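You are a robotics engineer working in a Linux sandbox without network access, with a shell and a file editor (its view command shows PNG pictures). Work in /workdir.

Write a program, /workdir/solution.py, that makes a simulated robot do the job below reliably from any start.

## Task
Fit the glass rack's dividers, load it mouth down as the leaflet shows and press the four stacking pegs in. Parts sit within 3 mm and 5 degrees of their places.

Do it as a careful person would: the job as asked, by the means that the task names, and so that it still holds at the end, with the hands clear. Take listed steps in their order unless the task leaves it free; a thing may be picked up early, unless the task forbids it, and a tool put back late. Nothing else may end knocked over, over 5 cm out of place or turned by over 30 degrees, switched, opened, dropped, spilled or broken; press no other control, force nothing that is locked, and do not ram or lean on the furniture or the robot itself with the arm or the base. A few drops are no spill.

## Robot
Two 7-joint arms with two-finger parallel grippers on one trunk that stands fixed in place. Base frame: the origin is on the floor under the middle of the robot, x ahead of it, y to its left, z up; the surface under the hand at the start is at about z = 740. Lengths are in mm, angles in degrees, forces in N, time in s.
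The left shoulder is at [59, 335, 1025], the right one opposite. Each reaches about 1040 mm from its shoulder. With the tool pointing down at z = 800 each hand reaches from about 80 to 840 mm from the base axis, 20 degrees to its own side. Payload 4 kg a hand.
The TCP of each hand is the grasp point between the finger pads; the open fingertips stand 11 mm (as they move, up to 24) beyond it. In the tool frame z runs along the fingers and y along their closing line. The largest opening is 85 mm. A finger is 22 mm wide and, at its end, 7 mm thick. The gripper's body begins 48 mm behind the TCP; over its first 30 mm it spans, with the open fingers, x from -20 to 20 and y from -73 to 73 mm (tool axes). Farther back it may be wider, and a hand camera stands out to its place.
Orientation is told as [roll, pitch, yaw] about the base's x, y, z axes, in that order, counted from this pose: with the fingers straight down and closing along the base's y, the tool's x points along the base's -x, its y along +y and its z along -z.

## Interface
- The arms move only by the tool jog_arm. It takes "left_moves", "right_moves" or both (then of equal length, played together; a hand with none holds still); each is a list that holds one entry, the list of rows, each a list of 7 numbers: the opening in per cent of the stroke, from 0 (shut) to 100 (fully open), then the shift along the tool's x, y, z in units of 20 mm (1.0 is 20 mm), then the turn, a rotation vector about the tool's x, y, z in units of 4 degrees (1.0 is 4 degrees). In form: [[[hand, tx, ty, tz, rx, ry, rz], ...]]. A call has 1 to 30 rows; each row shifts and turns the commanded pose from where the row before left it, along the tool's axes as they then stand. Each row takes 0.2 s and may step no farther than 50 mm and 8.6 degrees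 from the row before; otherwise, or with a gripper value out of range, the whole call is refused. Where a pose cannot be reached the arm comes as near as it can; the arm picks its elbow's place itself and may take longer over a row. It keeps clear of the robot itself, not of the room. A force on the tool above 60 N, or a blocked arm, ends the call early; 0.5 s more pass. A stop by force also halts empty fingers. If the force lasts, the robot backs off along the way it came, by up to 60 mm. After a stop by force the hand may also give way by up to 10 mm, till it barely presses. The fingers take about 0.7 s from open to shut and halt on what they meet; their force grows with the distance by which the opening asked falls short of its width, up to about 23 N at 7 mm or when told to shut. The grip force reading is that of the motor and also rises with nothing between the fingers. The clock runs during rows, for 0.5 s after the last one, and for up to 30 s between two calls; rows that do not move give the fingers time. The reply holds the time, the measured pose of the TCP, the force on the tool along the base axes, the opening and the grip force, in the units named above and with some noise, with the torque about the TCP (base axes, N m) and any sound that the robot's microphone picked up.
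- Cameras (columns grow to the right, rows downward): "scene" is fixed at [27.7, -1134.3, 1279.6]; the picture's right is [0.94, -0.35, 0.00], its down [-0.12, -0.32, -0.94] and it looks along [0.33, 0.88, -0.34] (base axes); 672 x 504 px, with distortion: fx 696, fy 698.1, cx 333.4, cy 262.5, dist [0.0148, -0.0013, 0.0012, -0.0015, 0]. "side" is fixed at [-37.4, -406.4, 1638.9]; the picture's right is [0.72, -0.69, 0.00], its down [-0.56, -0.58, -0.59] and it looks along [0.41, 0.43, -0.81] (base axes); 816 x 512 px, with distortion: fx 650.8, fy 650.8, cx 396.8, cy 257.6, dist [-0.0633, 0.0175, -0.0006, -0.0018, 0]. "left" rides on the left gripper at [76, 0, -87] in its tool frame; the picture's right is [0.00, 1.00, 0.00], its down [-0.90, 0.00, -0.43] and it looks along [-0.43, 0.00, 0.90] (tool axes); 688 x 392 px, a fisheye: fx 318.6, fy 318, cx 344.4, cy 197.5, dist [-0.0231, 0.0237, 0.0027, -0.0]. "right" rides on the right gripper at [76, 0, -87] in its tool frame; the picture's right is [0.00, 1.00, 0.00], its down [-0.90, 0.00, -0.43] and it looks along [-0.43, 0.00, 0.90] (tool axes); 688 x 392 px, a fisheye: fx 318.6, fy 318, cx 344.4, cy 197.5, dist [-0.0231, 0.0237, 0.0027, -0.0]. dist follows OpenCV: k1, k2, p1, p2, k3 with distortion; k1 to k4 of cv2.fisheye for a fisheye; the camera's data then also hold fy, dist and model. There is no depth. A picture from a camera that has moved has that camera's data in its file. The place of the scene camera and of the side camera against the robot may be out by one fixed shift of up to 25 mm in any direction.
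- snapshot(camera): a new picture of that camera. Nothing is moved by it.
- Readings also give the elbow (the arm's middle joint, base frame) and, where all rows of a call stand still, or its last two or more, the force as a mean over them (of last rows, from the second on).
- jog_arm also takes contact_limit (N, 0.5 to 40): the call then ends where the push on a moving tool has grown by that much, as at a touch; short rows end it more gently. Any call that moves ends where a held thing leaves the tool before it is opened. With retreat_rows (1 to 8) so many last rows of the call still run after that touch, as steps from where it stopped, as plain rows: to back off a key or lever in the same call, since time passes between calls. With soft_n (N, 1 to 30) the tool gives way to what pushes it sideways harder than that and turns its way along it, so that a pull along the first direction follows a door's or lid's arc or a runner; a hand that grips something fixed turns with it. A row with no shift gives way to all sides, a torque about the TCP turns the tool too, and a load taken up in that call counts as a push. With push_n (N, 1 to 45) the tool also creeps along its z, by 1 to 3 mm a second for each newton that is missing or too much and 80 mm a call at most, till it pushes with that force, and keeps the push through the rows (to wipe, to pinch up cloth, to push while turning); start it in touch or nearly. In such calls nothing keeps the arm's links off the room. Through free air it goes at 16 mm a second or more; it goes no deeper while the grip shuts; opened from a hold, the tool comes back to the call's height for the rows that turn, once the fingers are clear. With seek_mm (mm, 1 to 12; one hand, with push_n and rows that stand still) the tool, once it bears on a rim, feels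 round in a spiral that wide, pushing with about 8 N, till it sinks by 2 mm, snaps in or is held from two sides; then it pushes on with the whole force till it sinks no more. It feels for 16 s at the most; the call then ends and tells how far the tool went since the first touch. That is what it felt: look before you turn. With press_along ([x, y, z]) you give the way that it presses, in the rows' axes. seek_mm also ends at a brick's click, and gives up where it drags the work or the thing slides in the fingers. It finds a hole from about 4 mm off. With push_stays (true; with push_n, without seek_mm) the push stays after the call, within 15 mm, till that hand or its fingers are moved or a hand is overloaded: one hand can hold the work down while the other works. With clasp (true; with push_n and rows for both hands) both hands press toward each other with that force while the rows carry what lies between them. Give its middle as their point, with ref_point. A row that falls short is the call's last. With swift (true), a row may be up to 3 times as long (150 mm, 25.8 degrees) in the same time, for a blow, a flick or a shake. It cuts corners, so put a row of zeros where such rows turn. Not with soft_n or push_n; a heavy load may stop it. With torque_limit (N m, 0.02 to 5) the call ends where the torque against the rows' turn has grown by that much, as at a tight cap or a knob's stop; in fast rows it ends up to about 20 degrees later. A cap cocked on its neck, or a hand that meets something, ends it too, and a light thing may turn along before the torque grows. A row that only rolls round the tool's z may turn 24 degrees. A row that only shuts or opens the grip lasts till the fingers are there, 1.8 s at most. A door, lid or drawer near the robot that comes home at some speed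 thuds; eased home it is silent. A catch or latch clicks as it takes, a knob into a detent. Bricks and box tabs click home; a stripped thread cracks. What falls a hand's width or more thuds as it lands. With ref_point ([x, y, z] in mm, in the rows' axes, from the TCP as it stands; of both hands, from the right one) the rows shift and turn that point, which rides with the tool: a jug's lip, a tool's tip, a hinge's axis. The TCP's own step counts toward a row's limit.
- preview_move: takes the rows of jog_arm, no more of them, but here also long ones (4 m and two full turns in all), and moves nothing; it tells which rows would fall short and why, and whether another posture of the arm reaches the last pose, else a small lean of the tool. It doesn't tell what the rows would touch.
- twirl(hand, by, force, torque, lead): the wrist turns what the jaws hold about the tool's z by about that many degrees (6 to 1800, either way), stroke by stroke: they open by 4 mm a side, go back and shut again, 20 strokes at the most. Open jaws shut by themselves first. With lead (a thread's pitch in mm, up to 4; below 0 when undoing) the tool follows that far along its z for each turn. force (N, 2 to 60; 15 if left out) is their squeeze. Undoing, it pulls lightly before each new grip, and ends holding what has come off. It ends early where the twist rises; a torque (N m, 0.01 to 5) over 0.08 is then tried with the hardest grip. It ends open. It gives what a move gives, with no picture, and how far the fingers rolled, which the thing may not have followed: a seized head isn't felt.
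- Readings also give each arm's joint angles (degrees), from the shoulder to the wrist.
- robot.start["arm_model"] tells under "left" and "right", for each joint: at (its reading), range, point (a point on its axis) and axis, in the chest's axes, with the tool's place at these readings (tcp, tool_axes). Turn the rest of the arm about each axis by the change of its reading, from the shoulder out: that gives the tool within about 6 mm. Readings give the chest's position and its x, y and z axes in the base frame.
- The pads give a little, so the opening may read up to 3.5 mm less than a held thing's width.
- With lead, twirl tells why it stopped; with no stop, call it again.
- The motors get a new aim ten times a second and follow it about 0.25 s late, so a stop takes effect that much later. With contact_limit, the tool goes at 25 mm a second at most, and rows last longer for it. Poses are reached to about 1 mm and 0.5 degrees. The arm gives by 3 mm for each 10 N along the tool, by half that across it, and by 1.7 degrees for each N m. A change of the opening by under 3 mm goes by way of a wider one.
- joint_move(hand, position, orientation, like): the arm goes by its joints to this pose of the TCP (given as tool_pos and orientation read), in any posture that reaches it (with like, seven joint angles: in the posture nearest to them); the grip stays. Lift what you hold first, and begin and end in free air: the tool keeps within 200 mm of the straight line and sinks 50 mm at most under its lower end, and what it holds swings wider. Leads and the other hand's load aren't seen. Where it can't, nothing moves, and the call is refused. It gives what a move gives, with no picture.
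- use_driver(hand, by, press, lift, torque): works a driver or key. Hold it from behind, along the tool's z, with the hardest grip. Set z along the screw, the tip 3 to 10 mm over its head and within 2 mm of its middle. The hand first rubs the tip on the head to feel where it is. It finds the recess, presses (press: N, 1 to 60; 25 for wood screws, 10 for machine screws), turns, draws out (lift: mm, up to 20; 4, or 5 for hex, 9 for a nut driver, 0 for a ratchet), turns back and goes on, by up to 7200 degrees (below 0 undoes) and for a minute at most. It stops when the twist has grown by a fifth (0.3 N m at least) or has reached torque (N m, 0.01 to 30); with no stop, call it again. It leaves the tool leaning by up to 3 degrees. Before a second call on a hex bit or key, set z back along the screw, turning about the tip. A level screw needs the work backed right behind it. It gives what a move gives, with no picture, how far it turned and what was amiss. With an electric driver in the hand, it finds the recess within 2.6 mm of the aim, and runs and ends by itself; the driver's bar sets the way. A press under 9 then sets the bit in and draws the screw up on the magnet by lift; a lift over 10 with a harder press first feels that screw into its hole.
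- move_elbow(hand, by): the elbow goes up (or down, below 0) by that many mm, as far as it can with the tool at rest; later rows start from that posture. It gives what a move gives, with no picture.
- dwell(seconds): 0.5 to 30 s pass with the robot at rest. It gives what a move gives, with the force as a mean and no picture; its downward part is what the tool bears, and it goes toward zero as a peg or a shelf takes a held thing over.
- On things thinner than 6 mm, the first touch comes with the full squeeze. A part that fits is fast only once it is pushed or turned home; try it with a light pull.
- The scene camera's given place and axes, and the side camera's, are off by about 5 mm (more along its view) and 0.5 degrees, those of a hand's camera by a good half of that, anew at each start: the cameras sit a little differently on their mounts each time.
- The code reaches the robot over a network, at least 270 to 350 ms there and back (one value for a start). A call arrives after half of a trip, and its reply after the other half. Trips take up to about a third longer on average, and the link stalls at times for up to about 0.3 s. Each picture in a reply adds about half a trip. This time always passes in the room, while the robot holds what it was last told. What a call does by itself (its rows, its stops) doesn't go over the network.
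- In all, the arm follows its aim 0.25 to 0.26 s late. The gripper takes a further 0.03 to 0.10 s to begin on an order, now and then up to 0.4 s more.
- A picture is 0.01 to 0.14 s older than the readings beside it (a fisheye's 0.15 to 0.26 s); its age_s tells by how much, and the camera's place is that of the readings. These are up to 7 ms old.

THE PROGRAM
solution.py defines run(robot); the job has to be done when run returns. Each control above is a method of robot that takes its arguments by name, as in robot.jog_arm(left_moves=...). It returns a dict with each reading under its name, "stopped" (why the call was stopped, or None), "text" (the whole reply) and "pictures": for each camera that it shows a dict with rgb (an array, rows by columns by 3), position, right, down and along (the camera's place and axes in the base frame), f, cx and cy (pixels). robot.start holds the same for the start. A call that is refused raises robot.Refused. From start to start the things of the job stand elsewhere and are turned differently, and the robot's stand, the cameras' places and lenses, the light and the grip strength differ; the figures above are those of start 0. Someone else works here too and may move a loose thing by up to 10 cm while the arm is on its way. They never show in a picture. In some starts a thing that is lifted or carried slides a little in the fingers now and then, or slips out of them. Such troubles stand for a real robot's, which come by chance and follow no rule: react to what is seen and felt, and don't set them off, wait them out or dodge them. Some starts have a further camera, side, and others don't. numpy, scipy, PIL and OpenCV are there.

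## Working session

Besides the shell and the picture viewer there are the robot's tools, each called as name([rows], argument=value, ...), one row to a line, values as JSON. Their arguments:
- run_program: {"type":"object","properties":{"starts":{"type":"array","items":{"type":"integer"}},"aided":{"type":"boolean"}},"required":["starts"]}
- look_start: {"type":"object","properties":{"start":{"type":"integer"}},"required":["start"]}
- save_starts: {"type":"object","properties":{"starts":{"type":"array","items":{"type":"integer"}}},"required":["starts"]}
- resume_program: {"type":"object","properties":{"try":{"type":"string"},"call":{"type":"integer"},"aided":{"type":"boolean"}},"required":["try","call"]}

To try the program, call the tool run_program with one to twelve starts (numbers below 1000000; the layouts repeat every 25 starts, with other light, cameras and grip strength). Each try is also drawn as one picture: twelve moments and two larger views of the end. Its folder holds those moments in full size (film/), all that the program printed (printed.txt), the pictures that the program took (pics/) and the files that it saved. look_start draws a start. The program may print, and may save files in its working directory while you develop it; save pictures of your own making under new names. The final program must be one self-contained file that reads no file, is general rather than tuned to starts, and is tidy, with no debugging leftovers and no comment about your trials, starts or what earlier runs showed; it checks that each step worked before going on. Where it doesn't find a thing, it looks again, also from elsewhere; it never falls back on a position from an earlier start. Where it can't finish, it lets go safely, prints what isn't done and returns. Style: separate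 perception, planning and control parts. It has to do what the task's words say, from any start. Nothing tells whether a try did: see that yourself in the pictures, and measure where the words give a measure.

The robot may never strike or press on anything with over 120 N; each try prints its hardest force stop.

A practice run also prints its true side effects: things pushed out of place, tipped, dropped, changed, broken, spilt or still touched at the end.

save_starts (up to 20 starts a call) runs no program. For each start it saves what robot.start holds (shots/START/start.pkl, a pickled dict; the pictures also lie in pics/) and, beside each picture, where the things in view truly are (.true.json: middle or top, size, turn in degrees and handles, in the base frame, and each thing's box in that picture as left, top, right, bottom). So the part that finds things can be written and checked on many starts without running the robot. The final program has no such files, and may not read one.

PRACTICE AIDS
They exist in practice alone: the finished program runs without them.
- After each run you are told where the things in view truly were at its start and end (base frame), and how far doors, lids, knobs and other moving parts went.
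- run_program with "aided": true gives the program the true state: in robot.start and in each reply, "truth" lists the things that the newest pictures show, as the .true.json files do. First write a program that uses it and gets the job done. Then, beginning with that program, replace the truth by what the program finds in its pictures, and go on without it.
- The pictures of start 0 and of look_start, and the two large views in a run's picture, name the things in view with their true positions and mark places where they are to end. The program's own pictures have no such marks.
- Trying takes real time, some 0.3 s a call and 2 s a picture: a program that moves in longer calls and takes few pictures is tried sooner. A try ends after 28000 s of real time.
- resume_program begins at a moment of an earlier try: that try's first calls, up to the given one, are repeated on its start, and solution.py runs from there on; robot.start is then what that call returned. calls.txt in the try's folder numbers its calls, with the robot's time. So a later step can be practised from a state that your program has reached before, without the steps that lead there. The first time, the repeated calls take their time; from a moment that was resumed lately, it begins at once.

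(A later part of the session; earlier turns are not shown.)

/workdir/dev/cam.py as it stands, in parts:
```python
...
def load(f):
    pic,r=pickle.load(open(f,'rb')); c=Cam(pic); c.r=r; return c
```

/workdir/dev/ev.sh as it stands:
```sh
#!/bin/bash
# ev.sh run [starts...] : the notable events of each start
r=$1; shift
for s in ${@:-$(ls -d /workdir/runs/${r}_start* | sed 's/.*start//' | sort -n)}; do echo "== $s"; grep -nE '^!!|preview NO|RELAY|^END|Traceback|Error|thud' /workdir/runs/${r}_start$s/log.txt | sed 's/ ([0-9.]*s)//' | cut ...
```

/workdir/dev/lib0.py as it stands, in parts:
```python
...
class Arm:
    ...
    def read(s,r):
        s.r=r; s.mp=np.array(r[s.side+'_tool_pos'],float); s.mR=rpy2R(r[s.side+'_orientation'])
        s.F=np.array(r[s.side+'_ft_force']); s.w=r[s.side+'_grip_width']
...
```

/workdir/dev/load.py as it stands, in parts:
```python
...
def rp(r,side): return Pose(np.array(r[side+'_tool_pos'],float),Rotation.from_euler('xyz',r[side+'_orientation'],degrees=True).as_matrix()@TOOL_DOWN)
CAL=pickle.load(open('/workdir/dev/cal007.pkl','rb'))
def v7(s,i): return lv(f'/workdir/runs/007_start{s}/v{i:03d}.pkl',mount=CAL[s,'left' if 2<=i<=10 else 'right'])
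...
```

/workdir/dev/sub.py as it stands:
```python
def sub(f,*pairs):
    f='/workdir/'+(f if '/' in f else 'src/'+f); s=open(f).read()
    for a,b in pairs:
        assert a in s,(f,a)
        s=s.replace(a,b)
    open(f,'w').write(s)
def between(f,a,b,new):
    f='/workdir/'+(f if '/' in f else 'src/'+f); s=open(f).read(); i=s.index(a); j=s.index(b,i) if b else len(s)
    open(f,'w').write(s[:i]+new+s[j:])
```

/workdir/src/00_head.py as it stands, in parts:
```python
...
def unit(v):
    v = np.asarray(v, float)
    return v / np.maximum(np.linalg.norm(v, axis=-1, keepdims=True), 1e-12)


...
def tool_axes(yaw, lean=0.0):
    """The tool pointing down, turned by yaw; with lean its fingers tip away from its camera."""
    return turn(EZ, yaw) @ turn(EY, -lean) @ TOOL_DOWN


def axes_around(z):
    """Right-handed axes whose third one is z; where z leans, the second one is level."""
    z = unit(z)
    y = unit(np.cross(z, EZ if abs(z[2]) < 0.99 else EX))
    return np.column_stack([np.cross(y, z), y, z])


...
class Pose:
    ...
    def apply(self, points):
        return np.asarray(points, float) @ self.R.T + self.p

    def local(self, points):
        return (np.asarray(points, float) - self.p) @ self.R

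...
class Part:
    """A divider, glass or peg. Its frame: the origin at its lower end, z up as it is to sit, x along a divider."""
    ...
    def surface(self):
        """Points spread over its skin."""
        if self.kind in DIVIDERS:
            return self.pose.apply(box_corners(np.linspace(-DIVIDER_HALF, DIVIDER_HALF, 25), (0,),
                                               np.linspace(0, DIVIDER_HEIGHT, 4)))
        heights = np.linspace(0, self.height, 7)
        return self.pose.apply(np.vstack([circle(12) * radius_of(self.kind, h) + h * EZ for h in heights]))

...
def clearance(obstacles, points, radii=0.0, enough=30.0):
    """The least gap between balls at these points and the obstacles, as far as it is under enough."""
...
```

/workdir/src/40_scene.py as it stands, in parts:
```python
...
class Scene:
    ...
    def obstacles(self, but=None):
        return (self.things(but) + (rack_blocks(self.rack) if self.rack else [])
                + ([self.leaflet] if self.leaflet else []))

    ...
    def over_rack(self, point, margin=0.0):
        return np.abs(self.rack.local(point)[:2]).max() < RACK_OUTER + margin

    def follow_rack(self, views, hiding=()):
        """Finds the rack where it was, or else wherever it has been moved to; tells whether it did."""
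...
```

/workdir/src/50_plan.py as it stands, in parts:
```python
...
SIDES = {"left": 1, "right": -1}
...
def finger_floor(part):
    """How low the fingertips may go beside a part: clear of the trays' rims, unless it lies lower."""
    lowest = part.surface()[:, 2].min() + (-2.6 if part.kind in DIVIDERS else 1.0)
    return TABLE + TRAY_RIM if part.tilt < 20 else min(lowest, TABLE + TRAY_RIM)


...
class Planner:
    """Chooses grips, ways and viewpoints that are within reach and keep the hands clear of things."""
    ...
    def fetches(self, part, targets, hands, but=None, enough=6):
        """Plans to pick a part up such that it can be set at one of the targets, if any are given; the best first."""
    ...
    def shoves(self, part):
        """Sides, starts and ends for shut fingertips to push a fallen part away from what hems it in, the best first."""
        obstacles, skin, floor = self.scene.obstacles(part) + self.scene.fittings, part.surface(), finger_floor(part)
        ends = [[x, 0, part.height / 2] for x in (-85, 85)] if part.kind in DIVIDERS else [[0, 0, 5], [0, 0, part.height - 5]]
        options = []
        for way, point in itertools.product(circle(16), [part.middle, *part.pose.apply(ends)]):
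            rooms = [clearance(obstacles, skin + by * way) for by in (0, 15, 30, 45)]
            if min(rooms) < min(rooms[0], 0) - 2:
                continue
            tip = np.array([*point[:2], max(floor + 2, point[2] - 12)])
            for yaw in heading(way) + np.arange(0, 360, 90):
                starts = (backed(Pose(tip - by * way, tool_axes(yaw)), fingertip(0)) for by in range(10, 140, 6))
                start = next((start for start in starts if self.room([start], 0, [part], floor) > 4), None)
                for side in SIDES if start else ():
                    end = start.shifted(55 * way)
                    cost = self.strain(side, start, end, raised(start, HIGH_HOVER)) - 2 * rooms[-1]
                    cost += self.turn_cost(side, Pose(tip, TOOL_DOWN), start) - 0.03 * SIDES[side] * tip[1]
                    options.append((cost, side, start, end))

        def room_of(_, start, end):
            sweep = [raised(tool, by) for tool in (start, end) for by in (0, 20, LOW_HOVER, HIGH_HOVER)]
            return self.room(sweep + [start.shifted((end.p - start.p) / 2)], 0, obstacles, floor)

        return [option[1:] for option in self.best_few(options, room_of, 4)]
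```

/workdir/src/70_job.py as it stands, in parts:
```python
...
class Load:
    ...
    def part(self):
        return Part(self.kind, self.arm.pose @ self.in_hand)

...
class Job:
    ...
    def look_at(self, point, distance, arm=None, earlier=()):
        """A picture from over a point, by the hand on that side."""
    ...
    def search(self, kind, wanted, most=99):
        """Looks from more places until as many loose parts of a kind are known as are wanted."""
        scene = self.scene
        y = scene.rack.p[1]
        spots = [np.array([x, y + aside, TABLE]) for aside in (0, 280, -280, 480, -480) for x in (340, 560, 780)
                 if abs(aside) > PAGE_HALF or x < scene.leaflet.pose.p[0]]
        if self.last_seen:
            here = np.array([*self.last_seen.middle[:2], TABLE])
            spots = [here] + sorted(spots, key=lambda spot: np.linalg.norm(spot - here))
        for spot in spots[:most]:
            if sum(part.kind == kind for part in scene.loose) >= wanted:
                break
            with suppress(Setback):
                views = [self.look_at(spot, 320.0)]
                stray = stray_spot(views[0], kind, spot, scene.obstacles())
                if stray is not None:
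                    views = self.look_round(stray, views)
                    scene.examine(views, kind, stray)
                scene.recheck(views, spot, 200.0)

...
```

```bash
cd /workdir; W=170 N=200 dev/ev.sh 016 110 | grep -vE "no route|untwist|preview|EXAMINED|HANDOVERS" | sed 's/ x\[.*\] fit/ fit/; s/ skew.*//' | cut -c1-140 | head -60; sed -n 255,275p runs/016_start110/log.txt | grep -v look | cut -c1-180
```

```text
== 110
235:!! FORCED DROP row 8 [ 595.6 -310.6  925.8]
237:!! SETBACK in put_in : the tasting glass slipped out of the fingers
248:!! TUMBLED clear [ 600.  -305.5  837.3] ax[  0.   1. 100.] fit 0.77
284:!! SETBACK in put_in : the tasting glass slipped out of the fingers
299:!! TUMBLED clear [579.2 -79.1 822.8] ax[38. 92. -7.] fit 0.68
302:!! LOST brass [ 607.9 -220.8  782. ]
303:!! FOUND brass [ 406.3 -302.8  782.5] tilt 0 fit 1.00
304:RELAY PLAN right clear at [579.1 -79.  822.9] tilt 94 cost 15.7
363:!! LOST green [ 599.9 -306.2  785.4]
431:!! TUMBLED green [509.3 125.8 765. ] ax[-100.   -1.   -9.] fit 0.86
434:!! SHOVES 4 ('left', array([458.4, 161.9, 779.9]), array([509.2, 140.9, 779.9]))
440:!! SETBACK in choose_fetch : no green beaker was found where a hand can take it
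452:!! TUMBLED green [555.  112.6 765. ] ax[-100.   -3.   -8.] fit 0.76
464:!! TUMBLED green [555.1 113.  765.4] ax[-100.   -2.   -7.] fit 0.77
476:!! TUMBLED green [555.3 113.1 765.8] ax[-99.  -2. -10.] fit 0.86
489:!! TUMBLED green [555.1 113.3 765.4] ax[-100.   -2.   -7.] fit 0.81
536:!! SETBACK in choose_fetch : no green beaker was found where a hand can take it
556:!! TUMBLED green [555.4 112.6 765.3] ax[-100.   -3.   -8.] fit 0.88
573:!! TUMBLED green [555.3 113.  765.2] ax[-100.   -2.   -7.] fit 0.79
616:!! SETBACK in choose_fetch : no green beaker was found where a hand can take it
635:!! TUMBLED green [555.2 112.7 765. ] ax[-100.   -2.   -8.] fit 0.79
651:!! TUMBLED green [554.8 113.2 765.4] ax[-100.   -3.   -7.] fit 0.74
694:!! SETBACK in choose_fetch : no green beaker was found where a hand can take it
709:!! TUMBLED green [555.3 113.2 765.4] ax[-100.   -2.   -8.] fit 0.88
722:!! TUMBLED green [555.3 113.3 765.3] ax[-100.   -2.   -9.] fit 0.91
738:!! TUMBLED green [555.5 113.3 765.5] ax[-100.   -3.   -8.] fit 0.91
781:!! SETBACK in choose_fetch : no green beaker was found where a hand can take it
796:!! TUMBLED green [552.1 104.4 777.1] ax[-91. -27.  32.] fit 0.47
809:!! TUMBLED green [555.2 112.9 765.2] ax[-100.   -2.   -8.] fit 0.94
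825:!! TUMBLED green [555.1 112.8 765.6] ax[-100.   -3.   -9.] fit 0.89
868:!! SETBACK in choose_fetch : no green beaker was found where a hand can take it
883:!! TUMBLED green [555.5 113.7 765.4] ax[-100.   -2.   -8.] fit 0.88
896:!! TUMBLED green [555.2 113.4 765.2] ax[-100.   -3.   -7.] fit 0.82
947:!! SETBACK in choose_fetch : no green beaker was found where a hand can take it
962:!! TUMBLED green [549.2 104.6 777.6] ax[-92. -22.  31.] fit 0.56
975:!! TUMBLED green [555.3 112.8 765.6] ax[-100.   -2.   -8.] fit 0.88
992:!! TUMBLED green [555.3 112.4 765.1] ax[-100.   -2.   -8.] fit 0.90
1035:!! SETBACK in choose_fetch : no green beaker was found where a hand can take it
1049:!! TUMBLED green [555.  112.8 765.8] ax[-100.   -2.   -8.] fit 0.85
1061:!! TUMBLED green [555.4 112.8 765.3] ax[-100.   -2.   -8.] fit 0.86
1077:!! TUMBLED green [555.4 112.9 764.9] ax[-100.   -2.   -9.] fit 0.94
1120:!! SETBACK in choose_fetch : no green beaker was found where a hand can take it
1136:!! TUMBLED green [551.3 109.1 769.9] ax[-99. -13.  11.] fit 0.69
1148:!! TUMBLED green [555.4 112.7 765. ] ax[-100.   -2.   -9.] fit 0.72
1164:!! TUMBLED green [555.1 112.3 765.3] ax[-100.   -3.   -7.] fit 0.82
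1207:!! SETBACK in choose_fetch : no green beaker was found where a hand can take it
1221:!! TUMBLED green [543.7  82.5 774.7] ax[-15.  83.  53.] fit 0.36
1234:!! TUMBLED green [555.  112.9 765.3] ax[-100.   -3.   -8.] fit 0.73
1251:!! TUMBLED green [555.4 112.7 764.8] ax[-100.   -3.   -9.] fit 0.81
1294:!! SETBACK in choose_fetch : no green beaker was found where a hand can take it
1309:!! TUMBLED green [555.4 113.  765.5] ax[-100.   -3.   -6.] fit 0.80
1322:!! TUMBLED green [555.3 112.8 765.5] ax[-100.   -2.   -9.] fit 0.80
1338:!! TUMBLED green [554.9 112.7 765.3] ax[-100.   -2.   -8.] fit 0.81
1381:!! SETBACK in choose_fetch : no green beaker was found where a hand can take it
1386:END 9
     #248 r t441.3 n3 [ 599.8 -304.5  913.6] e [-0.6  0.2  0. ] [  -1.    0. -273.] F [ 0.4  0.3 -0.1] w 66.0    
     #250 r t445.0 n10 [ 599.6 -305.1  872.4] e [-0.7  0.5  0.2] [  -1.    0. -273.] F [ 0.1  0.5 -0.6] w 66.0  {'contact_limit': 4.0}  
     #251 r t446.7 n2 [ 599.5 -305.1  872.7] e [-0.5  0.3  0.4] [  -1.    0. -273.] F [-0.3  0.   0. ] w 44.5    
HELD clear w 44.5 in hand [ 0.3  0.  78.5] ax[   0    0 -100] yaw-180.0 (5.5s)
     #254 r t452.2 n17 [563.1 -82.3 896.4] e [ 0.3 -0.5 -0.1] [   0.   -0. -294.] F [-0.6 -0.3 -0.7] w 44.0    
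  rack [507.6  -6.6] -8.88 share 0.84 (0.0s)
  INHAND clear [ 9.6 -0.6 77.5] ax[   0    0 -100] yaw180.0 fit 0.33 (0.6s)
  slid 9.7 (0.8s)
     #259 r t458.4 n11 [559.6 -73.2 895. ] e [ 0.8 -0.4 -0.5] [  -0.    0. -249.] F [-0.8  0.2 -0.6] w 44.0    
  rack [509.1  -5.8] -9.36 share 0.28 (0.0s)
  rack [510.9  -3.9] -8.17 share 0.26 (0.1s)
  rack [517.   -0.7] -4.54 share 0.79 (0.0s)
  INHAND clear [ 8.8 -0.9 77.6] ax[   0    1 -100] yaw179.9 fit 0.27 (0.7s)
  slid 0.0 (1.9s)
     #264 r t465.6 n10 [581.4 -62.5 895.2] e [ 0.7 -0.2 -0.3] [  -0.    0. -290.] F [ 0.3 -1.2 -0.2] w 44.0    
```

```bash
cd /workdir; cat > /tmp/e.py <<'E'
import sys; sys.path.insert(0,'/workdir/dev')
from sub import *
sub('50_plan.py',
('''        obstacles, skin, floor = self.scene.obstacles(part) + self.scene.fittings, part.surface(), finger_floor(part)
''','''        obstacles, floor = self.scene.obstacles(part) + self.scene.fittings, finger_floor(part)
        core = part.middle + 0.5 * (part.surface() - part.middle)
'''),
('''            rooms = [clearance(obstacles, skin + by * way) for by in (0, 15, 30, 45)]
            if min(rooms) < min(rooms[0], 0) - 2:
''','''            rooms = [clearance(obstacles, core + by * way, enough=50) for by in (0, 15, 30, 45)]
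            if min(rooms) < min(rooms[0], 20) - 1.5:
'''))
sub('70_job.py',('''                views = [self.look_at(spot, 320.0)]
''','''                views = [self.look_at(spot, 320.0)]
                if scene.over_rack(spot, margin=120):
                    scene.follow_rack(views)
'''))
E
python3 /tmp/e.py; cat > /tmp/a.py <<'E'
exec(open('/workdir/dev/load.py').read())
import re
hands={s:Pose(np.array([445,450*g,1030.]),tool_axes(0)) for s,g in SIDES.items()}
print(glob.glob('/workdir/runs/016_start110/*')[:8],len(glob.glob('/workdir/runs/01*/*.pkl')),len(glob.glob('/workdir/shots/*')))
S=pickle.load(open('/tmp/sc60.pkl','rb'))
S.loose=[p for p in S.loose if p.kind=='peg']
for pl in S.places: pl.filled=pl.pose if pl.kind not in('peg','brass') else None
P=Planner(S,pickle.load(open('/workdir/shots/10/start.pkl','rb')))
for side in (1,-1):
  for along in (-50,0,45):
    for ax in (1,-1):
        mid=S.rack.apply([along,side*128.5,24]); a=unit(S.rack.R@[ax,0,-.08]); part=Part('green',Pose(mid-41*a,axes_around(a)),1)
        S.loose.append(part); t=time.time()
        F=P.fetches(part,None,hands); sh=[] if F else P.shoves(part)
        print(side,along,ax,len(F),[(s,S.rack.local(a.p).round(),(S.rack.local(b.p)-S.rack.local(a.p)).round()) for s,a,b in sh[:1]],'%.1f'%(time.time()-t)); S.loose.pop()
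E
python3 /tmp/a.py
```

```text
['/workdir/runs/016_start110/v040.pkl', '/workdir/runs/016_start110/v120.pkl', '/workdir/runs/016_start110/v275.pkl', '/workdir/runs/016_start110/v087.pkl', '/workdir/runs/016_start110/v142.pkl', '/workdir/runs/016_start110/v348.pkl', '/workdir/runs/016_start110/v333.pkl', '/workdir/runs/016_start110/v289.pkl'] 7832 12
1 -50 1 0 [] 2.8
1 -50 -1 0 [] 2.3
1 0 1 0 [] 2.4
1 0 -1 0 [] 2.2
1 45 1 0 [] 2.3
1 45 -1 0 [] 2.2
-1 -50 1 0 [] 3.3
-1 -50 -1 0 [] 2.9
-1 0 1 0 [] 3.0
-1 0 -1 0 [] 2.6
-1 45 1 0 [] 2.8
-1 45 -1 0 [] 2.4
```

```bash
cd /workdir; ls; wc -l src/*; cat dev/build.sh; ls runs | tail -20
```

```text
dev
pics
runs
shots
solution.py
src
start0
   332 src/00_head.py
   159 src/10_camera.py
   193 src/20_rack.py
   373 src/30_parts.py
    68 src/35_leaflet.py
   172 src/40_scene.py
   452 src/50_plan.py
   192 src/60_arm.py
   605 src/70_job.py
  2546 total
#!/bin/bash
# build.sh            -> clean solution ; build.sh debug [extra.py] -> with logging
cd /workdir
if [ "$1" = debug ]; then cat src/*.py dev/debug.py $2 > solution.py; else cat src/*.py > solution.py; fi
python3 -c "import ast;ast.parse(open('/workdir/solution.py').read())"
014_start6
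014_start7
014_start8
014_start9
015_start100
015_start101
015_start102
015_start103
015_start104
015_start105
015_start106
015_start107
016_start108
016_start109
016_start110
016_start111
016_start126
016_start127
016_start131
016_start132
```

```bash
cd /workdir; cat src/00_head.py src/50_plan.py
```

```text
"""Fit a glass rack's dividers, load its glasses mouth down and press its stacking pegs in.

Lengths are in mm and angles in degrees, in the robot's base frame unless a name says otherwise.
The file has four parts: what is known of the parts and the hand, perception, planning, control.
"""
import itertools
from contextlib import suppress
from dataclasses import dataclass
from functools import cached_property, lru_cache

import cv2
import numpy as np
from scipy.optimize import least_squares
from scipy.spatial.distance import cdist
from scipy.spatial.transform import Rotation

# ======================================================================================
# The parts, the hand and small geometric helpers
# ======================================================================================

TABLE = 740.0
TRAY = 4.0
TRAY_RIM = 13.0
TRAY_HALF = (165.0, 135.0)
TRAY_SLOTS = (-40.0, 15.0, 70.0, 125.0)
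CLIP_TOP = 25.0

# The rack's own frame: the origin is under its middle, x points away from the red tag, z up.
RACK_INNER = 97.7
RACK_OUTER = 104.2
RACK_FLOOR = 6.0
RACK_WALL = 60.1
RACK_TOP = 60.3
RACK_HALF = 118.2
POST = 108.0
POST_HOLE = 5.1
GUIDE = 33.0
CELL = 66.0
TAG_HALF = 40.0

DIVIDER_HALF = 96.5
DIVIDER_THICK = 3.2
DIVIDER_HEIGHT = 54.0
DIVIDER_CHAMFER = 2.8
DIVIDER_HOLES = np.arange(-4, 5) * 21.3
DIVIDER_HOLE_ROW = {"blue": 15.5, "yellow": 38.5}

# Outlines of the round parts as (height over the lower end, radius); glasses stand mouth down.
OUTLINE = {
    "clear": ((0.0, 26.1), (84.0, 21.0), (88.0, 19.0)),
    "green": ((0.0, 26.6), (78.2, 20.5), (82.3, 18.7)),
    "brass": ((0.0, 24.0), (72.5, 21.8), (76.0, 20.6)),
    "peg": ((0.0, 3.6), (1.5, 4.8), (14.0, 4.8), (14.0, 9.5), (50.5, 9.5), (55.0, 6.3)),
}
PIN = 14.0

# The leaflet's page: x to the reader's right from its middle, y up its slope from the table.
PAGE_HALF = 210.0
PAGE_FOOT, PAGE_TOP = 8.0, 307.0
PAGE_SLOPE = 60.0
PAGE_PLAN = (100.2, 51.0)
PAGE_CELL = 19.3

GLASSES = ("clear", "green", "brass")
DIVIDERS = ("blue", "yellow")
COUNT = {"blue": 2, "yellow": 2, "clear": 3, "green": 3, "brass": 3, "peg": 4}
NAMES = {"blue": "blue divider", "yellow": "yellow divider", "clear": "tasting glass",
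         "green": "green beaker", "brass": "brass measure", "peg": "stacking peg"}
HUES = {"peg": (10, 28), "brass": (36, 60), "yellow": (36, 60), "green": (125, 155), "blue": (210, 232), "clear": None}

EX, EY, EZ = np.eye(3)
TOOL_DOWN = np.diag([-1.0, 1.0, -1.0])
CAMERA_ON_TOOL = np.array([76.0, 0.0, -87.0])
STROKE = 85.0


def unit(v):
    v = np.asarray(v, float)
    return v / np.maximum(np.linalg.norm(v, axis=-1, keepdims=True), 1e-12)


def turn(axis, degrees):
    return Rotation.from_rotvec(unit(axis) * degrees, degrees=True).as_matrix()


def from_rotvec(degrees):
    return Rotation.from_rotvec(degrees, degrees=True).as_matrix()


def to_rotvec(matrix):
    return Rotation.from_matrix(matrix).as_rotvec(degrees=True)


def wrap(degrees, period=360.0):
    return (degrees + period / 2) % period - period / 2


def heading(v):
    return float(np.degrees(np.arctan2(v[1], v[0])))


def angle_between(a, b):
    return float(np.degrees(np.arccos(np.clip(unit(a) @ unit(b), -1, 1))))


def tool_axes(yaw, lean=0.0):
    """The tool pointing down, turned by yaw; with lean its fingers tip away from its camera."""
    return turn(EZ, yaw) @ turn(EY, -lean) @ TOOL_DOWN


def axes_around(z):
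    """Right-handed axes whose third one is z; where z leans, the second one is level."""
    z = unit(z)
    y = unit(np.cross(z, EZ if abs(z[2]) < 0.99 else EX))
    return np.column_stack([np.cross(y, z), y, z])


@dataclass
class Pose:
    p: np.ndarray
    R: np.ndarray

    def __matmul__(self, other):
        return Pose(self.p + self.R @ other.p, self.R @ other.R)

    def inverse(self):
        return Pose(-self.R.T @ self.p, self.R.T)

    def apply(self, points):
        return np.asarray(points, float) @ self.R.T + self.p

    def local(self, points):
        return (np.asarray(points, float) - self.p) @ self.R

    def shifted(self, by):
        return Pose(self.p + np.asarray(by, float), self.R)

    def near(self, other, mm, degrees):
        return np.linalg.norm(self.p - other.p) <= mm and np.linalg.norm(to_rotvec(self.R.T @ other.R)) <= degrees

    @property
    def yaw(self):
        return heading(self.R[:, 0])


def level_pose(x, y, z, yaw):
    return Pose(np.array([x, y, z], float), turn(EZ, yaw))


@dataclass(eq=False)
class Part:
    """A divider, glass or peg. Its frame: the origin at its lower end, z up as it is to sit, x along a divider."""
    kind: str
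    pose: Pose
    fit: float = 0.0

    @property
    def axis(self):
        return self.pose.R[:, 2]

    @property
    def height(self):
        return height_of(self.kind)

    @property
    def middle(self):
        return self.pose.apply([0, 0, self.height / 2])

    @property
    def tilt(self):
        return angle_between(self.axis, EZ)

    @property
    def block(self):
        return Block.spanning(self.pose, (-DIVIDER_HALF, DIVIDER_HALF), (-DIVIDER_THICK / 2, DIVIDER_THICK / 2),
                              (0, DIVIDER_HEIGHT))

    def upended(self):
        return Part(self.kind, self.pose @ Pose(self.height * EZ, turn(EX, 180)), self.fit)

    def surface(self):
        """Points spread over its skin."""
        if self.kind in DIVIDERS:
            return self.pose.apply(box_corners(np.linspace(-DIVIDER_HALF, DIVIDER_HALF, 25), (0,),
                                               np.linspace(0, DIVIDER_HEIGHT, 4)))
        heights = np.linspace(0, self.height, 7)
        return self.pose.apply(np.vstack([circle(12) * radius_of(self.kind, h) + h * EZ for h in heights]))

    def distance(self, points):
        if self.kind in DIVIDERS:
            return self.block.distance(points)
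        q = self.pose.local(points)
        beside = np.hypot(q[..., 0], q[..., 1]) - radius_of(self.kind, q[..., 2])
        beyond = np.abs(q[..., 2] - self.height / 2) - self.height / 2
        return np.hypot(np.maximum(beside, 0), np.maximum(beyond, 0)) + np.minimum(np.maximum(beside, beyond), 0)


@dataclass(eq=False)
class Block:
    pose: Pose
    half: np.ndarray

    @staticmethod
    def spanning(frame, *spans):
        return Block(Pose(frame.apply(np.mean(spans, axis=1)), frame.R), np.ptp(spans, axis=1) / 2)

    def distance(self, points):
        q = np.abs(self.pose.local(points)) - self.half
        return np.linalg.norm(np.maximum(q, 0), axis=-1) + np.minimum(q.max(axis=-1), 0)


@dataclass(eq=False)
class Leaflet:
    """The leaflet on its stand. Its frame: the origin under the middle of its foot, x away from the reader."""
    pose: Pose

    @property
    def page(self):
        slope = turn(EY, -PAGE_SLOPE) @ EX
        return self.pose @ Pose(np.zeros(3), np.column_stack([-EY, slope, np.cross(-EY, slope)]))

    def distance(self, points):
        q, top = self.pose.local(points), PAGE_TOP * turn(EY, -PAGE_SLOPE) @ EX
        return np.maximum.reduce([self.page.local(points)[..., 2], np.abs(q[..., 1]) - PAGE_HALF, -q[..., 0],
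                                  q[..., 0] - top[0] - 10, q[..., 2] - top[2]]) - 3


def rack_blocks(rack):
    post = (2 * POST - RACK_HALF, RACK_HALF)
    blocks = [Block.spanning(rack, (-RACK_INNER, RACK_INNER), (-RACK_INNER, RACK_INNER), (0, RACK_FLOOR))]
    for quarter in range(4):
        frame = rack @ level_pose(0, 0, 0, 90 * quarter)
        blocks += [Block.spanning(frame, (RACK_INNER, RACK_OUTER), (-POST, POST), (0, RACK_WALL)),
                   Block.spanning(frame, post, post, (0, RACK_TOP))]
    return blocks


def tray_blocks(tray, fitted):
    """A tray's rim; the dividers' tray is also fitted with clips for them and a row of sockets."""
    x, y = TRAY_HALF
    spans = [((side * x - 2 - 2 * side, side * x + 2 - 2 * side), (-y, y), (0, TRAY_RIM)) for side in (1, -1)]
    spans += [((-x, x), (side * y - 2 - 2 * side, side * y + 2 - 2 * side), (0, TRAY_RIM)) for side in (1, -1)]
    if fitted:
        spans += [((x - 4.5, x + 4.5), (y - 7, y + 7), (0, CLIP_TOP - 1)) for x in TRAY_SLOTS for y in (-70, 70)]
        spans += [((-117.5, -102.5), (y - 7.5, y + 7.5), (0, 19)) for y in (-90, -30, 30, 90)]
    return [Block.spanning(tray, *span) for span in spans]


def clearance(obstacles, points, radii=0.0, enough=30.0):
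    """The least gap between balls at these points and the obstacles, as far as it is under enough."""
    middle = (points.min(axis=0) + points.max(axis=0)) / 2
    extent = np.max(np.linalg.norm(points - middle, axis=1) + radii)
    for obstacle in obstacles:
        if obstacle.distance(middle) - extent < enough:
            enough = min(enough, float(np.min(obstacle.distance(points) - radii)))
    return enough


def height_of(kind):
    return DIVIDER_HEIGHT if kind in DIVIDERS else OUTLINE[kind][-1][0]


def radius_of(kind, height):
    return np.interp(height, *zip(*OUTLINE[kind]))


def grip_width(kind, in_hand):
    """How wide a part is between the fingers that hold it in this way."""
    if abs(in_hand.R[1, 2]) > 0.7:
        return height_of(kind) * abs(in_hand.R[1, 2])
    return DIVIDER_THICK if kind in DIVIDERS else 19.0 if kind == "peg" else 45.0


def circle(count):
    angles = np.arange(count) * 2 * np.pi / count
    return np.column_stack([np.cos(angles), np.sin(angles), 0 * angles])


def box_corners(xs, ys, zs):
    return np.array(list(itertools.product(xs, ys, zs)), float)


def finger_joint(opening):
    """Where a finger's inner joint stands in the tool's y and z at this opening."""
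    y = opening / 2 + 7.5
    return y, -77.5 + np.sqrt(57.5 ** 2 - (y - 13.2) ** 2)


def fingertip(opening):
    """How far the fingertips stand beyond the TCP at this opening."""
    return finger_joint(opening)[1] + 44.5


def finger_parts(opening):
    """The corners of the convex pieces of both fingers and the palm, in the tool's frame."""
    y, z = finger_joint(opening)
    gap = opening / 2
    swing = np.radians(38.4 - 45.8 * opening / STROKE)
    crank = 30.6 + 31.8 * np.cos(swing), -83.5 + 31.8 * np.sin(swing)

    def link(half, a, b, radius=6.0):
        return np.vstack([box_corners((-half, half), (c[0] - radius, c[0] + radius),
                                      (c[1] - radius, c[1] + radius)) for c in (a, b)])

    finger = [box_corners((-11, 11), (gap, gap + 7), (z + 7, z + 44.5)),
              np.vstack([box_corners((-8, 8), (gap + 7, gap + 13), (z + 37,)),
                         box_corners((-8, 8), (gap + 7, gap + 17), (z + 5,))]),
              link(13.5, (y, z), (y + 18, z - 6.5)),
              link(19.5, (13.2, -77.5), (y, z)),
              link(8.0, crank, (y + 18, z - 6.5))]
    palm = box_corners((-20, 20), (-42, 42), (-95, -68))
    return finger + [part * [1, -1, 1] for part in finger] + [palm]


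def body_balls():
    """The hand behind its fingers, with its camera and wrist, as balls (x, y, z, radius) in the tool's frame."""
    wrist = [(0, 0, z, 46) for z in np.arange(-125.0, -340, -25)]
    camera = [(x, y, -102, 21) for x in (45, 66, 86) for y in (-10, 10)]
    housing = [(45, y, -195, 32) for y in (-25, 0, 25)]
    return np.array(wrist + camera + housing, float)


@lru_cache(maxsize=None)
def hand_balls(opening):
    """The whole hand at this opening, as balls (x, y, z, radius) in the tool's frame."""
    shares = np.linspace(0, 1, 7)[:, None]
    points = np.vstack([a + shares * (b - a) for part in finger_parts(opening)
                        for a, b in itertools.combinations(part, 2)])
    points = points[np.argsort(-np.abs(points) @ (1, 1, 0), kind="stable")]
    cell = np.where(points[:, 2:] > -20, 3.0, 9.0)
    points = points[np.unique(np.hstack([np.floor(points / cell), cell]), axis=0, return_index=True)[1]]
    return np.vstack([np.column_stack([points, np.zeros(len(points))]), body_balls()])


# ======================================================================================
# Planning
# ======================================================================================

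SIDES = {"left": 1, "right": -1}
HIGH_HOVER, LOW_HOVER = 90.0, 42.0
HANDOVER_GAP = 120.0
FINGER_PLAY = 21.0
ELBOW_SWINGS = np.radians([[20.0], [35.0], [50.0]])


def hand_angles(side, R):
    """The tool's lean as a level rotation vector, and its yaw counted within what this arm's wrist turns through."""
    axis = np.cross(-EZ, R[:, 2])
    lean = unit(axis) * angle_between(-EZ, R[:, 2])
    middle = 135.0 * SIDES[side]
    return np.array([lean[0], lean[1], middle + wrap(heading(from_rotvec(-lean) @ R @ -EX) - middle)])


def path_through(side, waypoints, step, turn_step=8.4):
    """Poses along straight lines through the waypoints, no more than a step apart, each waypoint twice."""
    poses = []
    for a, b in zip(waypoints, waypoints[1:]):
        first, last = hand_angles(side, a.R), hand_angles(side, b.R)
        change = np.hypot(*(last - first)[:2]) + abs(last[2] - first[2])
        count = int(max(1, np.ceil(np.linalg.norm(b.p - a.p) / step), np.ceil(change / turn_step)))
        poses += poses[-1:]
        for share in np.arange(1, count + 1) / count:
            x, y, yaw = first + share * (last - first)
            poses.append(Pose(a.p + share * (b.p - a.p), from_rotvec([x, y, 0]) @ tool_axes(yaw)))
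    return poses


def backed(tool, by):
    return tool.shifted(-by * tool.R[:, 2])


def raised(tool, by):
    return tool.shifted(by * EZ)


def entry_height(kind):
    """How far over its seat a part is held while the cameras check it."""
    return PIN + 16 if kind == "peg" else DIVIDER_HEIGHT + 18


def release_gap(kind):
    return 8.0 if kind in GLASSES else 11.0


def finger_floor(part):
    """How low the fingertips may go beside a part: clear of the trays' rims, unless it lies lower."""
    lowest = part.surface()[:, 2].min() + (-2.6 if part.kind in DIVIDERS else 1.0)
    return TABLE + TRAY_RIM if part.tilt < 20 else min(lowest, TABLE + TRAY_RIM)


def turns_of(kind):
    """The turns about its upright that leave a part looking the same."""
    return [level_pose(0, 0, 0, yaw) for yaw in range(0, 360, 180 if kind in DIVIDERS else 15)]


def divider_grips(tilt):
    """Pinches on a divider's upper edge; if it has fallen, also on its lower edge and across its face."""
    for lean, along in itertools.product((0, 15, -15, 30, -30), (-10, 0, 10, -17, 17, -52, 52, -66, 66, -80, 80, -89, 89)):
        yield abs(lean) + 0.3 * abs(along + 6), tool_axes(0, lean), [along, 0, 40], 12
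    if tilt >= 20:
        for lean, along in itertools.product((0, 30, -30), (-66, 66, 0)):
            yield 80 + abs(lean), turn(EX, 180) @ tool_axes(0, lean), [along, 0, 14], 12
        for sign, along in itertools.product((1, -1), (-55, 55, -80, 80, -20, 20, 0)):
            for cost, past, roll in ((65, 7, 0), (95, 1.8, 0), (90, 8.5, 14), (90, 8.5, -14), (110, 14, 28), (110, 14, -28)):
                yield cost + 0.2 * abs(abs(along) - 55), turn(EX, sign * 90 + roll), [along, 0, DIVIDER_HEIGHT / 2], past
< truncated lines 406-560 >
... held part at one of the targets: cost, the target's index and the part's pose there."""
        options, rise = [], entry_height(kind)
        loose = [part for part in self.scene.loose if part is not but]
        for index, target in enumerate(targets):
            if clearance(loose, Part(kind, target).surface()) < -1:
                continue
            near_first = 0.03 * (500 - np.linalg.norm(target.p[:2] - self.shoulder[side][:2]))
            for spin in turns_of(kind):
                tool = target @ spin @ in_hand.inverse()
                if tool.R[2, 2] > (0.05 if kind == "peg" else -0.45) or abs(tool.R[2, 1]) > 0.3:
                    continue
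                cost = self.strain(side, tool, raised(tool, rise + 25)) + self.turn_cost(side, coming_from, tool)
                options.append((cost + near_first + 0.03 * SIDES[side] * target.p[1], index, target @ spin))
        obstacles = self.scene.obstacles(but) + self.scene.fittings

        def room_of(_, seat):
            tool = seat @ in_hand.inverse()
            sweep = [raised(tool, by) for by in (0, 20, rise, HIGH_HOVER)]
            return self.room(sweep, grip_width(kind, in_hand) + release_gap(kind), obstacles, finger_floor(Part(kind, seat)))

        return self.best_few(options, room_of)

    def picks(self, side, part, grip, now, but):
        """Ways to come down on a part with this grip: cost, the grip as turned round the part, skew and opening."""
        options, width = [], grip_width(part.kind, grip.inverse())
        skews = (0, 15, -15, 30, -30) if part.kind == "peg" and part.tilt >= 60 else (0,)
        for skew in skews[:3] if width > 50 else skews:
            pose, span = skewed(part, skew), width + 0.6 * abs(skew)
            for held in (spin @ grip for spin in turns_of(part.kind)):
                tool = pose @ held
                if tool.R[2, 2] < -0.45 and (part.kind != "peg" or abs(tool.R[2, 1]) < 0.3):
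                    cost = self.strain(side, tool, backed(tool, HIGH_HOVER), raised(tool, HIGH_HOVER))
                    cost += 0.8 * abs(skew) + 30 * tool.R[2, 1] ** 2 + self.turn_cost(side, now, tool)
                    options += [(cost + extra, held, skew, span + gap) for extra, gap in ((0, FINGER_PLAY), (4, 11), (12, 6))]

        def room_of(held, skew, opening):
            return self.pick_room(part, skewed(part, skew) @ held, opening, but)

        return self.best_few(options, room_of, 2)

    def fetches(self, part, targets, hands, but=None, enough=6):
        """Plans to pick a part up such that it can be set at one of the targets, if any are given; the best first."""
        plans = []
        for (grip_cost, grip), side in itertools.product(grips_for(part.kind, part.tilt), SIDES):
            if len(plans) >= enough and (enough == 1 or grip_cost > plans[enough - 1].cost):
                break
            picks = self.picks(side, part, grip, hands[side], but)
            if not picks or (targets is None and not any(taking_grips(part.kind, grip.inverse()))):
                continue
            across = 0.2 * max(0.0, -SIDES[side] * (part.middle[1] - self.scene.rack.p[1]))
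            ends = [(0, 0, None)] if targets is None else self.seats(
                side, part.kind, grip.inverse(), targets, part.pose @ picks[0][1], but or part)
            plans += [Fetch(grip_cost + across + cost + end_cost, side, part, *pick, seat and seat @ grip)
                      for (cost, *pick), (end_cost, _, seat) in itertools.product(picks, ends[:2])]
            plans.sort(key=lambda plan: plan.cost)
        return plans

    def route(self, side, start, goal, opening, load=None, others=(), but=None):
        """Waypoints that lead up, across and down to the goal by a short, safe way; None if there are none."""
        balls = np.vstack([hand_balls(round(opening))[::5], body_balls()])
        if load is not None:
            balls = np.vstack([balls, np.column_stack([load, np.zeros(len(load))])])
        tall = list(others) + ([self.scene.leaflet] if self.scene.leaflet else [])
        low = [obstacle for obstacle in self.scene.obstacles(but) if obstacle is not self.scene.leaflet]

        def gaps(*tools):
            """The room beyond the safe margins: beside the tall things, and over the table and the low ones."""
            points = np.vstack([tool.apply(balls[:, :3]) for tool in tools])
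            radii = np.tile(balls[:, 3], len(tools))
            over, under = np.min(points[:, 2] - radii) - TABLE - CLIP_TOP - 12, points[:, 2] - radii < TABLE + 190
            if over > -1 and under.any():
                over = min(over, clearance(low, points[under], radii[under], 15) - 14)
            return clearance(tall, points, radii, 12) - 8, over

        def column(end, tight):
            free = []
            for tool in (raised(end, by) for by in np.arange(0, 300, 10)):
                beside, over = gaps(tool)
                if beside < tight or self.spare(side, tool) < min(0, self.spare(side, end) - 8):
                    break
                free += [tool] * bool(over > 0)
            return free[:1] + free[1:14:3]

        def free(a, b):
            if (id(a), id(b)) not in tried:
                tools = [a] + path_through(side, [a, b], 15.0)
                beside, over = gaps(*tools)
                leaving, arriving = any(a is tool for tool in exits), any(b is tool for tool in entries)
                tried[id(a), id(b)] = (over > -1 and beside >= min(tight_start * leaving, tight_goal * arriving)
                                       and min(self.spare(side, tool) for tool in tools[::3]) >= least_spare)
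            return tried[id(a), id(b)]

        def length(way):
            points = np.array([tool.p for tool in (start, *way, goal)])
            return np.linalg.norm(np.diff(points, axis=0), axis=1).sum() + 0.5 * points[:, 2].max() + 15 * len(way)

        tight_start, tight_goal = min(0, gaps(start)[0] - 1), np.clip(gaps(goal)[0] - 1, -8, 0)
        least_spare = min(0, self.spare(side, start) - 8)
        exits, entries, tried = column(start, tight_start), column(goal, tight_goal), {}
        if not exits or not entries:
            return None
        detours = [()] + [(via,) for via in self.vias(side, exits[0], entries[0]) if min(gaps(via)) > 0]
        for way in sorted(((a, *detour, b) for a in exits for b in entries for detour in detours), key=length):
            if all(free(a, b) for a, b in zip(way, way[1:])):
                return [*way, goal]
        return None

    def vias(self, side, a, b):
        """Poses by way of which the hand might get from one pose to another."""
        yaw = (hand_angles(side, a.R)[2] + hand_angles(side, b.R)[2]) / 2
        spots = [point + shift for point in (a.p, (a.p + b.p) / 2, b.p)
                 for shift in (0, -130 * EX, 130 * SIDES[side] * EY, 130 * (SIDES[side] * EY - EX))]
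        poses = [Pose(np.array([*spot[:2], z]), R) for spot in spots for R in (a.R, b.R, tool_axes(yaw))
                 for z in (max(a.p[2], b.p[2]), max(min(a.p[2], b.p[2]) + 80, TABLE + 230))]
        return [pose for pose in poses if self.spare(side, pose) > 0]

    def viewpoints(self, side, point, now, distance, earlier=()):
        """Poses from which a hand's camera looks down on a point, from another side than the earlier views."""
        options, obstacles = [], self.scene.obstacles()
        for yaw, lean in itertools.product(range(0, 360, 30), (0, 15, -15, -30, 30)):
            R = tool_axes(yaw, lean)
            sight = R @ turn(EY, -14) @ EZ
            tool = Pose(point - distance * sight - R @ CAMERA_ON_TOOL, R)
            cost = sum(1.5 * max(0.0, 42 - angle_between(sight, point - view.pose.p)) for view in earlier)
            cost += 40 * (self.scene.leaflet.distance(point - np.outer((60, 120, 180), sight)).min() < 10)
            options.append((self.strain(side, tool) + self.turn_cost(side, now, tool) + 0.3 * abs(lean + 5) + cost, tool))
        return [tool for _, tool in self.best_few(options, lambda tool: self.room([tool], STROKE, obstacles), 5)]

    def lookouts(self, side, part, now, avoid):
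        """Poses from which the idle hand's camera sees a part over the rack from aside, the best first."""
        options, sign = [], SIDES[side]
        glance = turn(EY, -12) @ turn(EX, 14 * sign)
        for swing, distance, roll in itertools.product(range(-40, 61, 10), (330, 370, 420), (0, 25, 50)):
            away = turn(EZ, sign * (90 + swing)) @ EX
            sight = from_rotvec(42 * np.cross(EZ, away)) @ tool_axes(sign * swing) @ glance
            R = sight @ turn(EZ, -sign * roll) @ glance.T
            tool = Pose(part.middle - distance * sight[:, 2] - R @ CAMERA_ON_TOOL, R)
            edge_on = abs(unit(sight[:, 2] * [1, 1, 0]) @ part.pose.R[:, 0]) if part.kind in DIVIDERS else 0
            cost = 0.1 * (distance - 330) + 0.05 * (abs(swing) + roll) + 40 * edge_on ** 6
            options.append((self.strain(side, tool) + cost + 0.03 * np.linalg.norm(tool.p - now.p) + self.whim(), tool))
        obstacles = self.scene.obstacles() + list(avoid)
        return [tool for _, tool in self.best_few(options, lambda tool: self.room([tool], STROKE, obstacles) - 5, 4)]

    def pushes(self, part, point):
        """Sides and poses in which shut fingertips touch this point on a part's top, the best first."""
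        options = []
        for side, yaw, lean in itertools.product(SIDES, range(0, 360, 15), (0, 15, -15)):
            tool = backed(Pose(point, tool_axes(part.pose.yaw + yaw, lean)), fingertip(0))
            across = 30 * abs(tool.R[:, 0] @ part.pose.R[:, 0]) if part.kind in DIVIDERS else 0
            options.append((self.strain(side, tool, raised(tool, HIGH_HOVER)) + abs(lean) + across
                            + self.turn_cost(side, Pose(point, TOOL_DOWN), tool), side, tool))
        obstacles = [obstacle for obstacle in self.scene.obstacles() if obstacle.distance(point) > 8]
        found = self.best_few(options, lambda _, tool: self.room([raised(tool, by) for by in (-3, 30)], 0, obstacles), 6)
        return [option[1:] for option in found]

    def free_spots(self, but):
        """Level spots on and beside the trays with room round them, the best few on either side of the rack."""
        scene, spots = self.scene, []
        others = scene.obstacles(but) + scene.fittings
        for tray in scene.trays:
            points = tray.apply(box_corners(np.arange(-105, 106, 35), (-220, -75, -38, 0, 38, 75, 220), (0,)))
            points[:, 2] = scene.floor(points)
            rooms = np.array([clearance(others, point[None] + 12 * EZ, enough=90) for point in points])
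            for _ in range(3):
                best = np.argmax(rooms - 0.1 * np.abs(points[:, 0] - 500))
                spots += [points[best]] * bool(rooms[best] > 50)
                rooms[np.linalg.norm(points - points[best], axis=1) < 80] = 0
        return spots

    def stopovers(self, part, targets, hands):
        """Sets of poses in which a round part can be put down so as to get a better grip on it, the best set first."""
        spots = sorted(self.free_spots(part), key=lambda spot: np.linalg.norm(spot - part.middle))
        for spot in spots if part.tilt < 45 else ():
            yield [Pose(spot, np.eye(3))]
        for spot in spots:
            middle = spot + radius_of(part.kind, part.height / 2) * EZ
            axes = [turn(EZ, yaw) @ EX for yaw in range(0, 360, 60)]
            lying = [Part(part.kind, Pose(middle - axis * part.height / 2, axes_around(axis))) for axis in axes]
            yield [each.pose for each in lying if self.fetches(each, targets, hands, but=part, enough=1)]

    def destinations(self, part, targets, hands):
        """Where to take a part, the best first: to the targets, to the other hand (None) or to a stopover."""
        if part.kind == "peg":
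            return itertools.chain([targets], self.stopovers(part, targets, hands))
        return [None, targets] if part.kind in GLASSES and part.tilt > 45 else [targets, None]

    def handovers(self, side, kind, in_hand, hands):
        """Ways to pass a held part to the other hand: its pose in the air and that hand's grip, the best first."""
        other, options = next(each for each in SIDES if each != side), []
        spot = np.array([min(self.scene.leaflet.pose.p[0] - 140, 500), 0, TABLE + 260])
        for cost, grip in itertools.islice(taking_grips(kind, in_hand), 10):
            for R in Rotation.random(600, self.random).as_matrix():
                tools = {side: Pose(spot, R) @ in_hand.inverse(), other: Pose(spot, R) @ grip}
                if all(tool.R[2, 2] < -0.1 and SIDES[each] * tool.R[1, 2] < -0.3 for each, tool in tools.items()):
                    effort = sum(self.strain(each, tool, backed(tool, HANDOVER_GAP)) + 10 * abs(tool.R[0, 2] - 0.3)
                                 + 20 * tool.R[2, 2] + self.turn_cost(each, hands[each], tool) for each, tool in tools.items())
                    options.append((cost + effort, Pose(spot, R), grip))
        options = sorted((option for option in options if np.isfinite(option[0])), key=lambda option: option[0])
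        return [option[1:] for option in options[:8]]

    def shoves(self, part):
        """Sides, starts and ends for shut fingertips to push a fallen part away from what hems it in, the best first."""
        obstacles, floor = self.scene.obstacles(part) + self.scene.fittings, finger_floor(part)
        core = part.middle + 0.5 * (part.surface() - part.middle)
        ends = [[x, 0, part.height / 2] for x in (-85, 85)] if part.kind in DIVIDERS else [[0, 0, 5], [0, 0, part.height - 5]]
        options = []
        for way, point in itertools.product(circle(16), [part.middle, *part.pose.apply(ends)]):
            rooms = [clearance(obstacles, core + by * way, enough=50) for by in (0, 15, 30, 45)]
            if min(rooms) < min(rooms[0], 20) - 1.5:
                continue
            tip = np.array([*point[:2], max(floor + 2, point[2] - 12)])
            for yaw in heading(way) + np.arange(0, 360, 90):
                starts = (backed(Pose(tip - by * way, tool_axes(yaw)), fingertip(0)) for by in range(10, 140, 6))
                start = next((start for start in starts if self.room([start], 0, [part], floor) > 4), None)
                for side in SIDES if start else ():
                    end = start.shifted(55 * way)
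                    cost = self.strain(side, start, end, raised(start, HIGH_HOVER)) - 2 * rooms[-1]
                    cost += self.turn_cost(side, Pose(tip, TOOL_DOWN), start) - 0.03 * SIDES[side] * tip[1]
                    options.append((cost, side, start, end))

        def room_of(_, start, end):
            sweep = [raised(tool, by) for tool in (start, end) for by in (0, 20, LOW_HOVER, HIGH_HOVER)]
            return self.room(sweep + [start.shifted((end.p - start.p) / 2)], 0, obstacles, floor)

        return [option[1:] for option in self.best_few(options, room_of, 4)]
```

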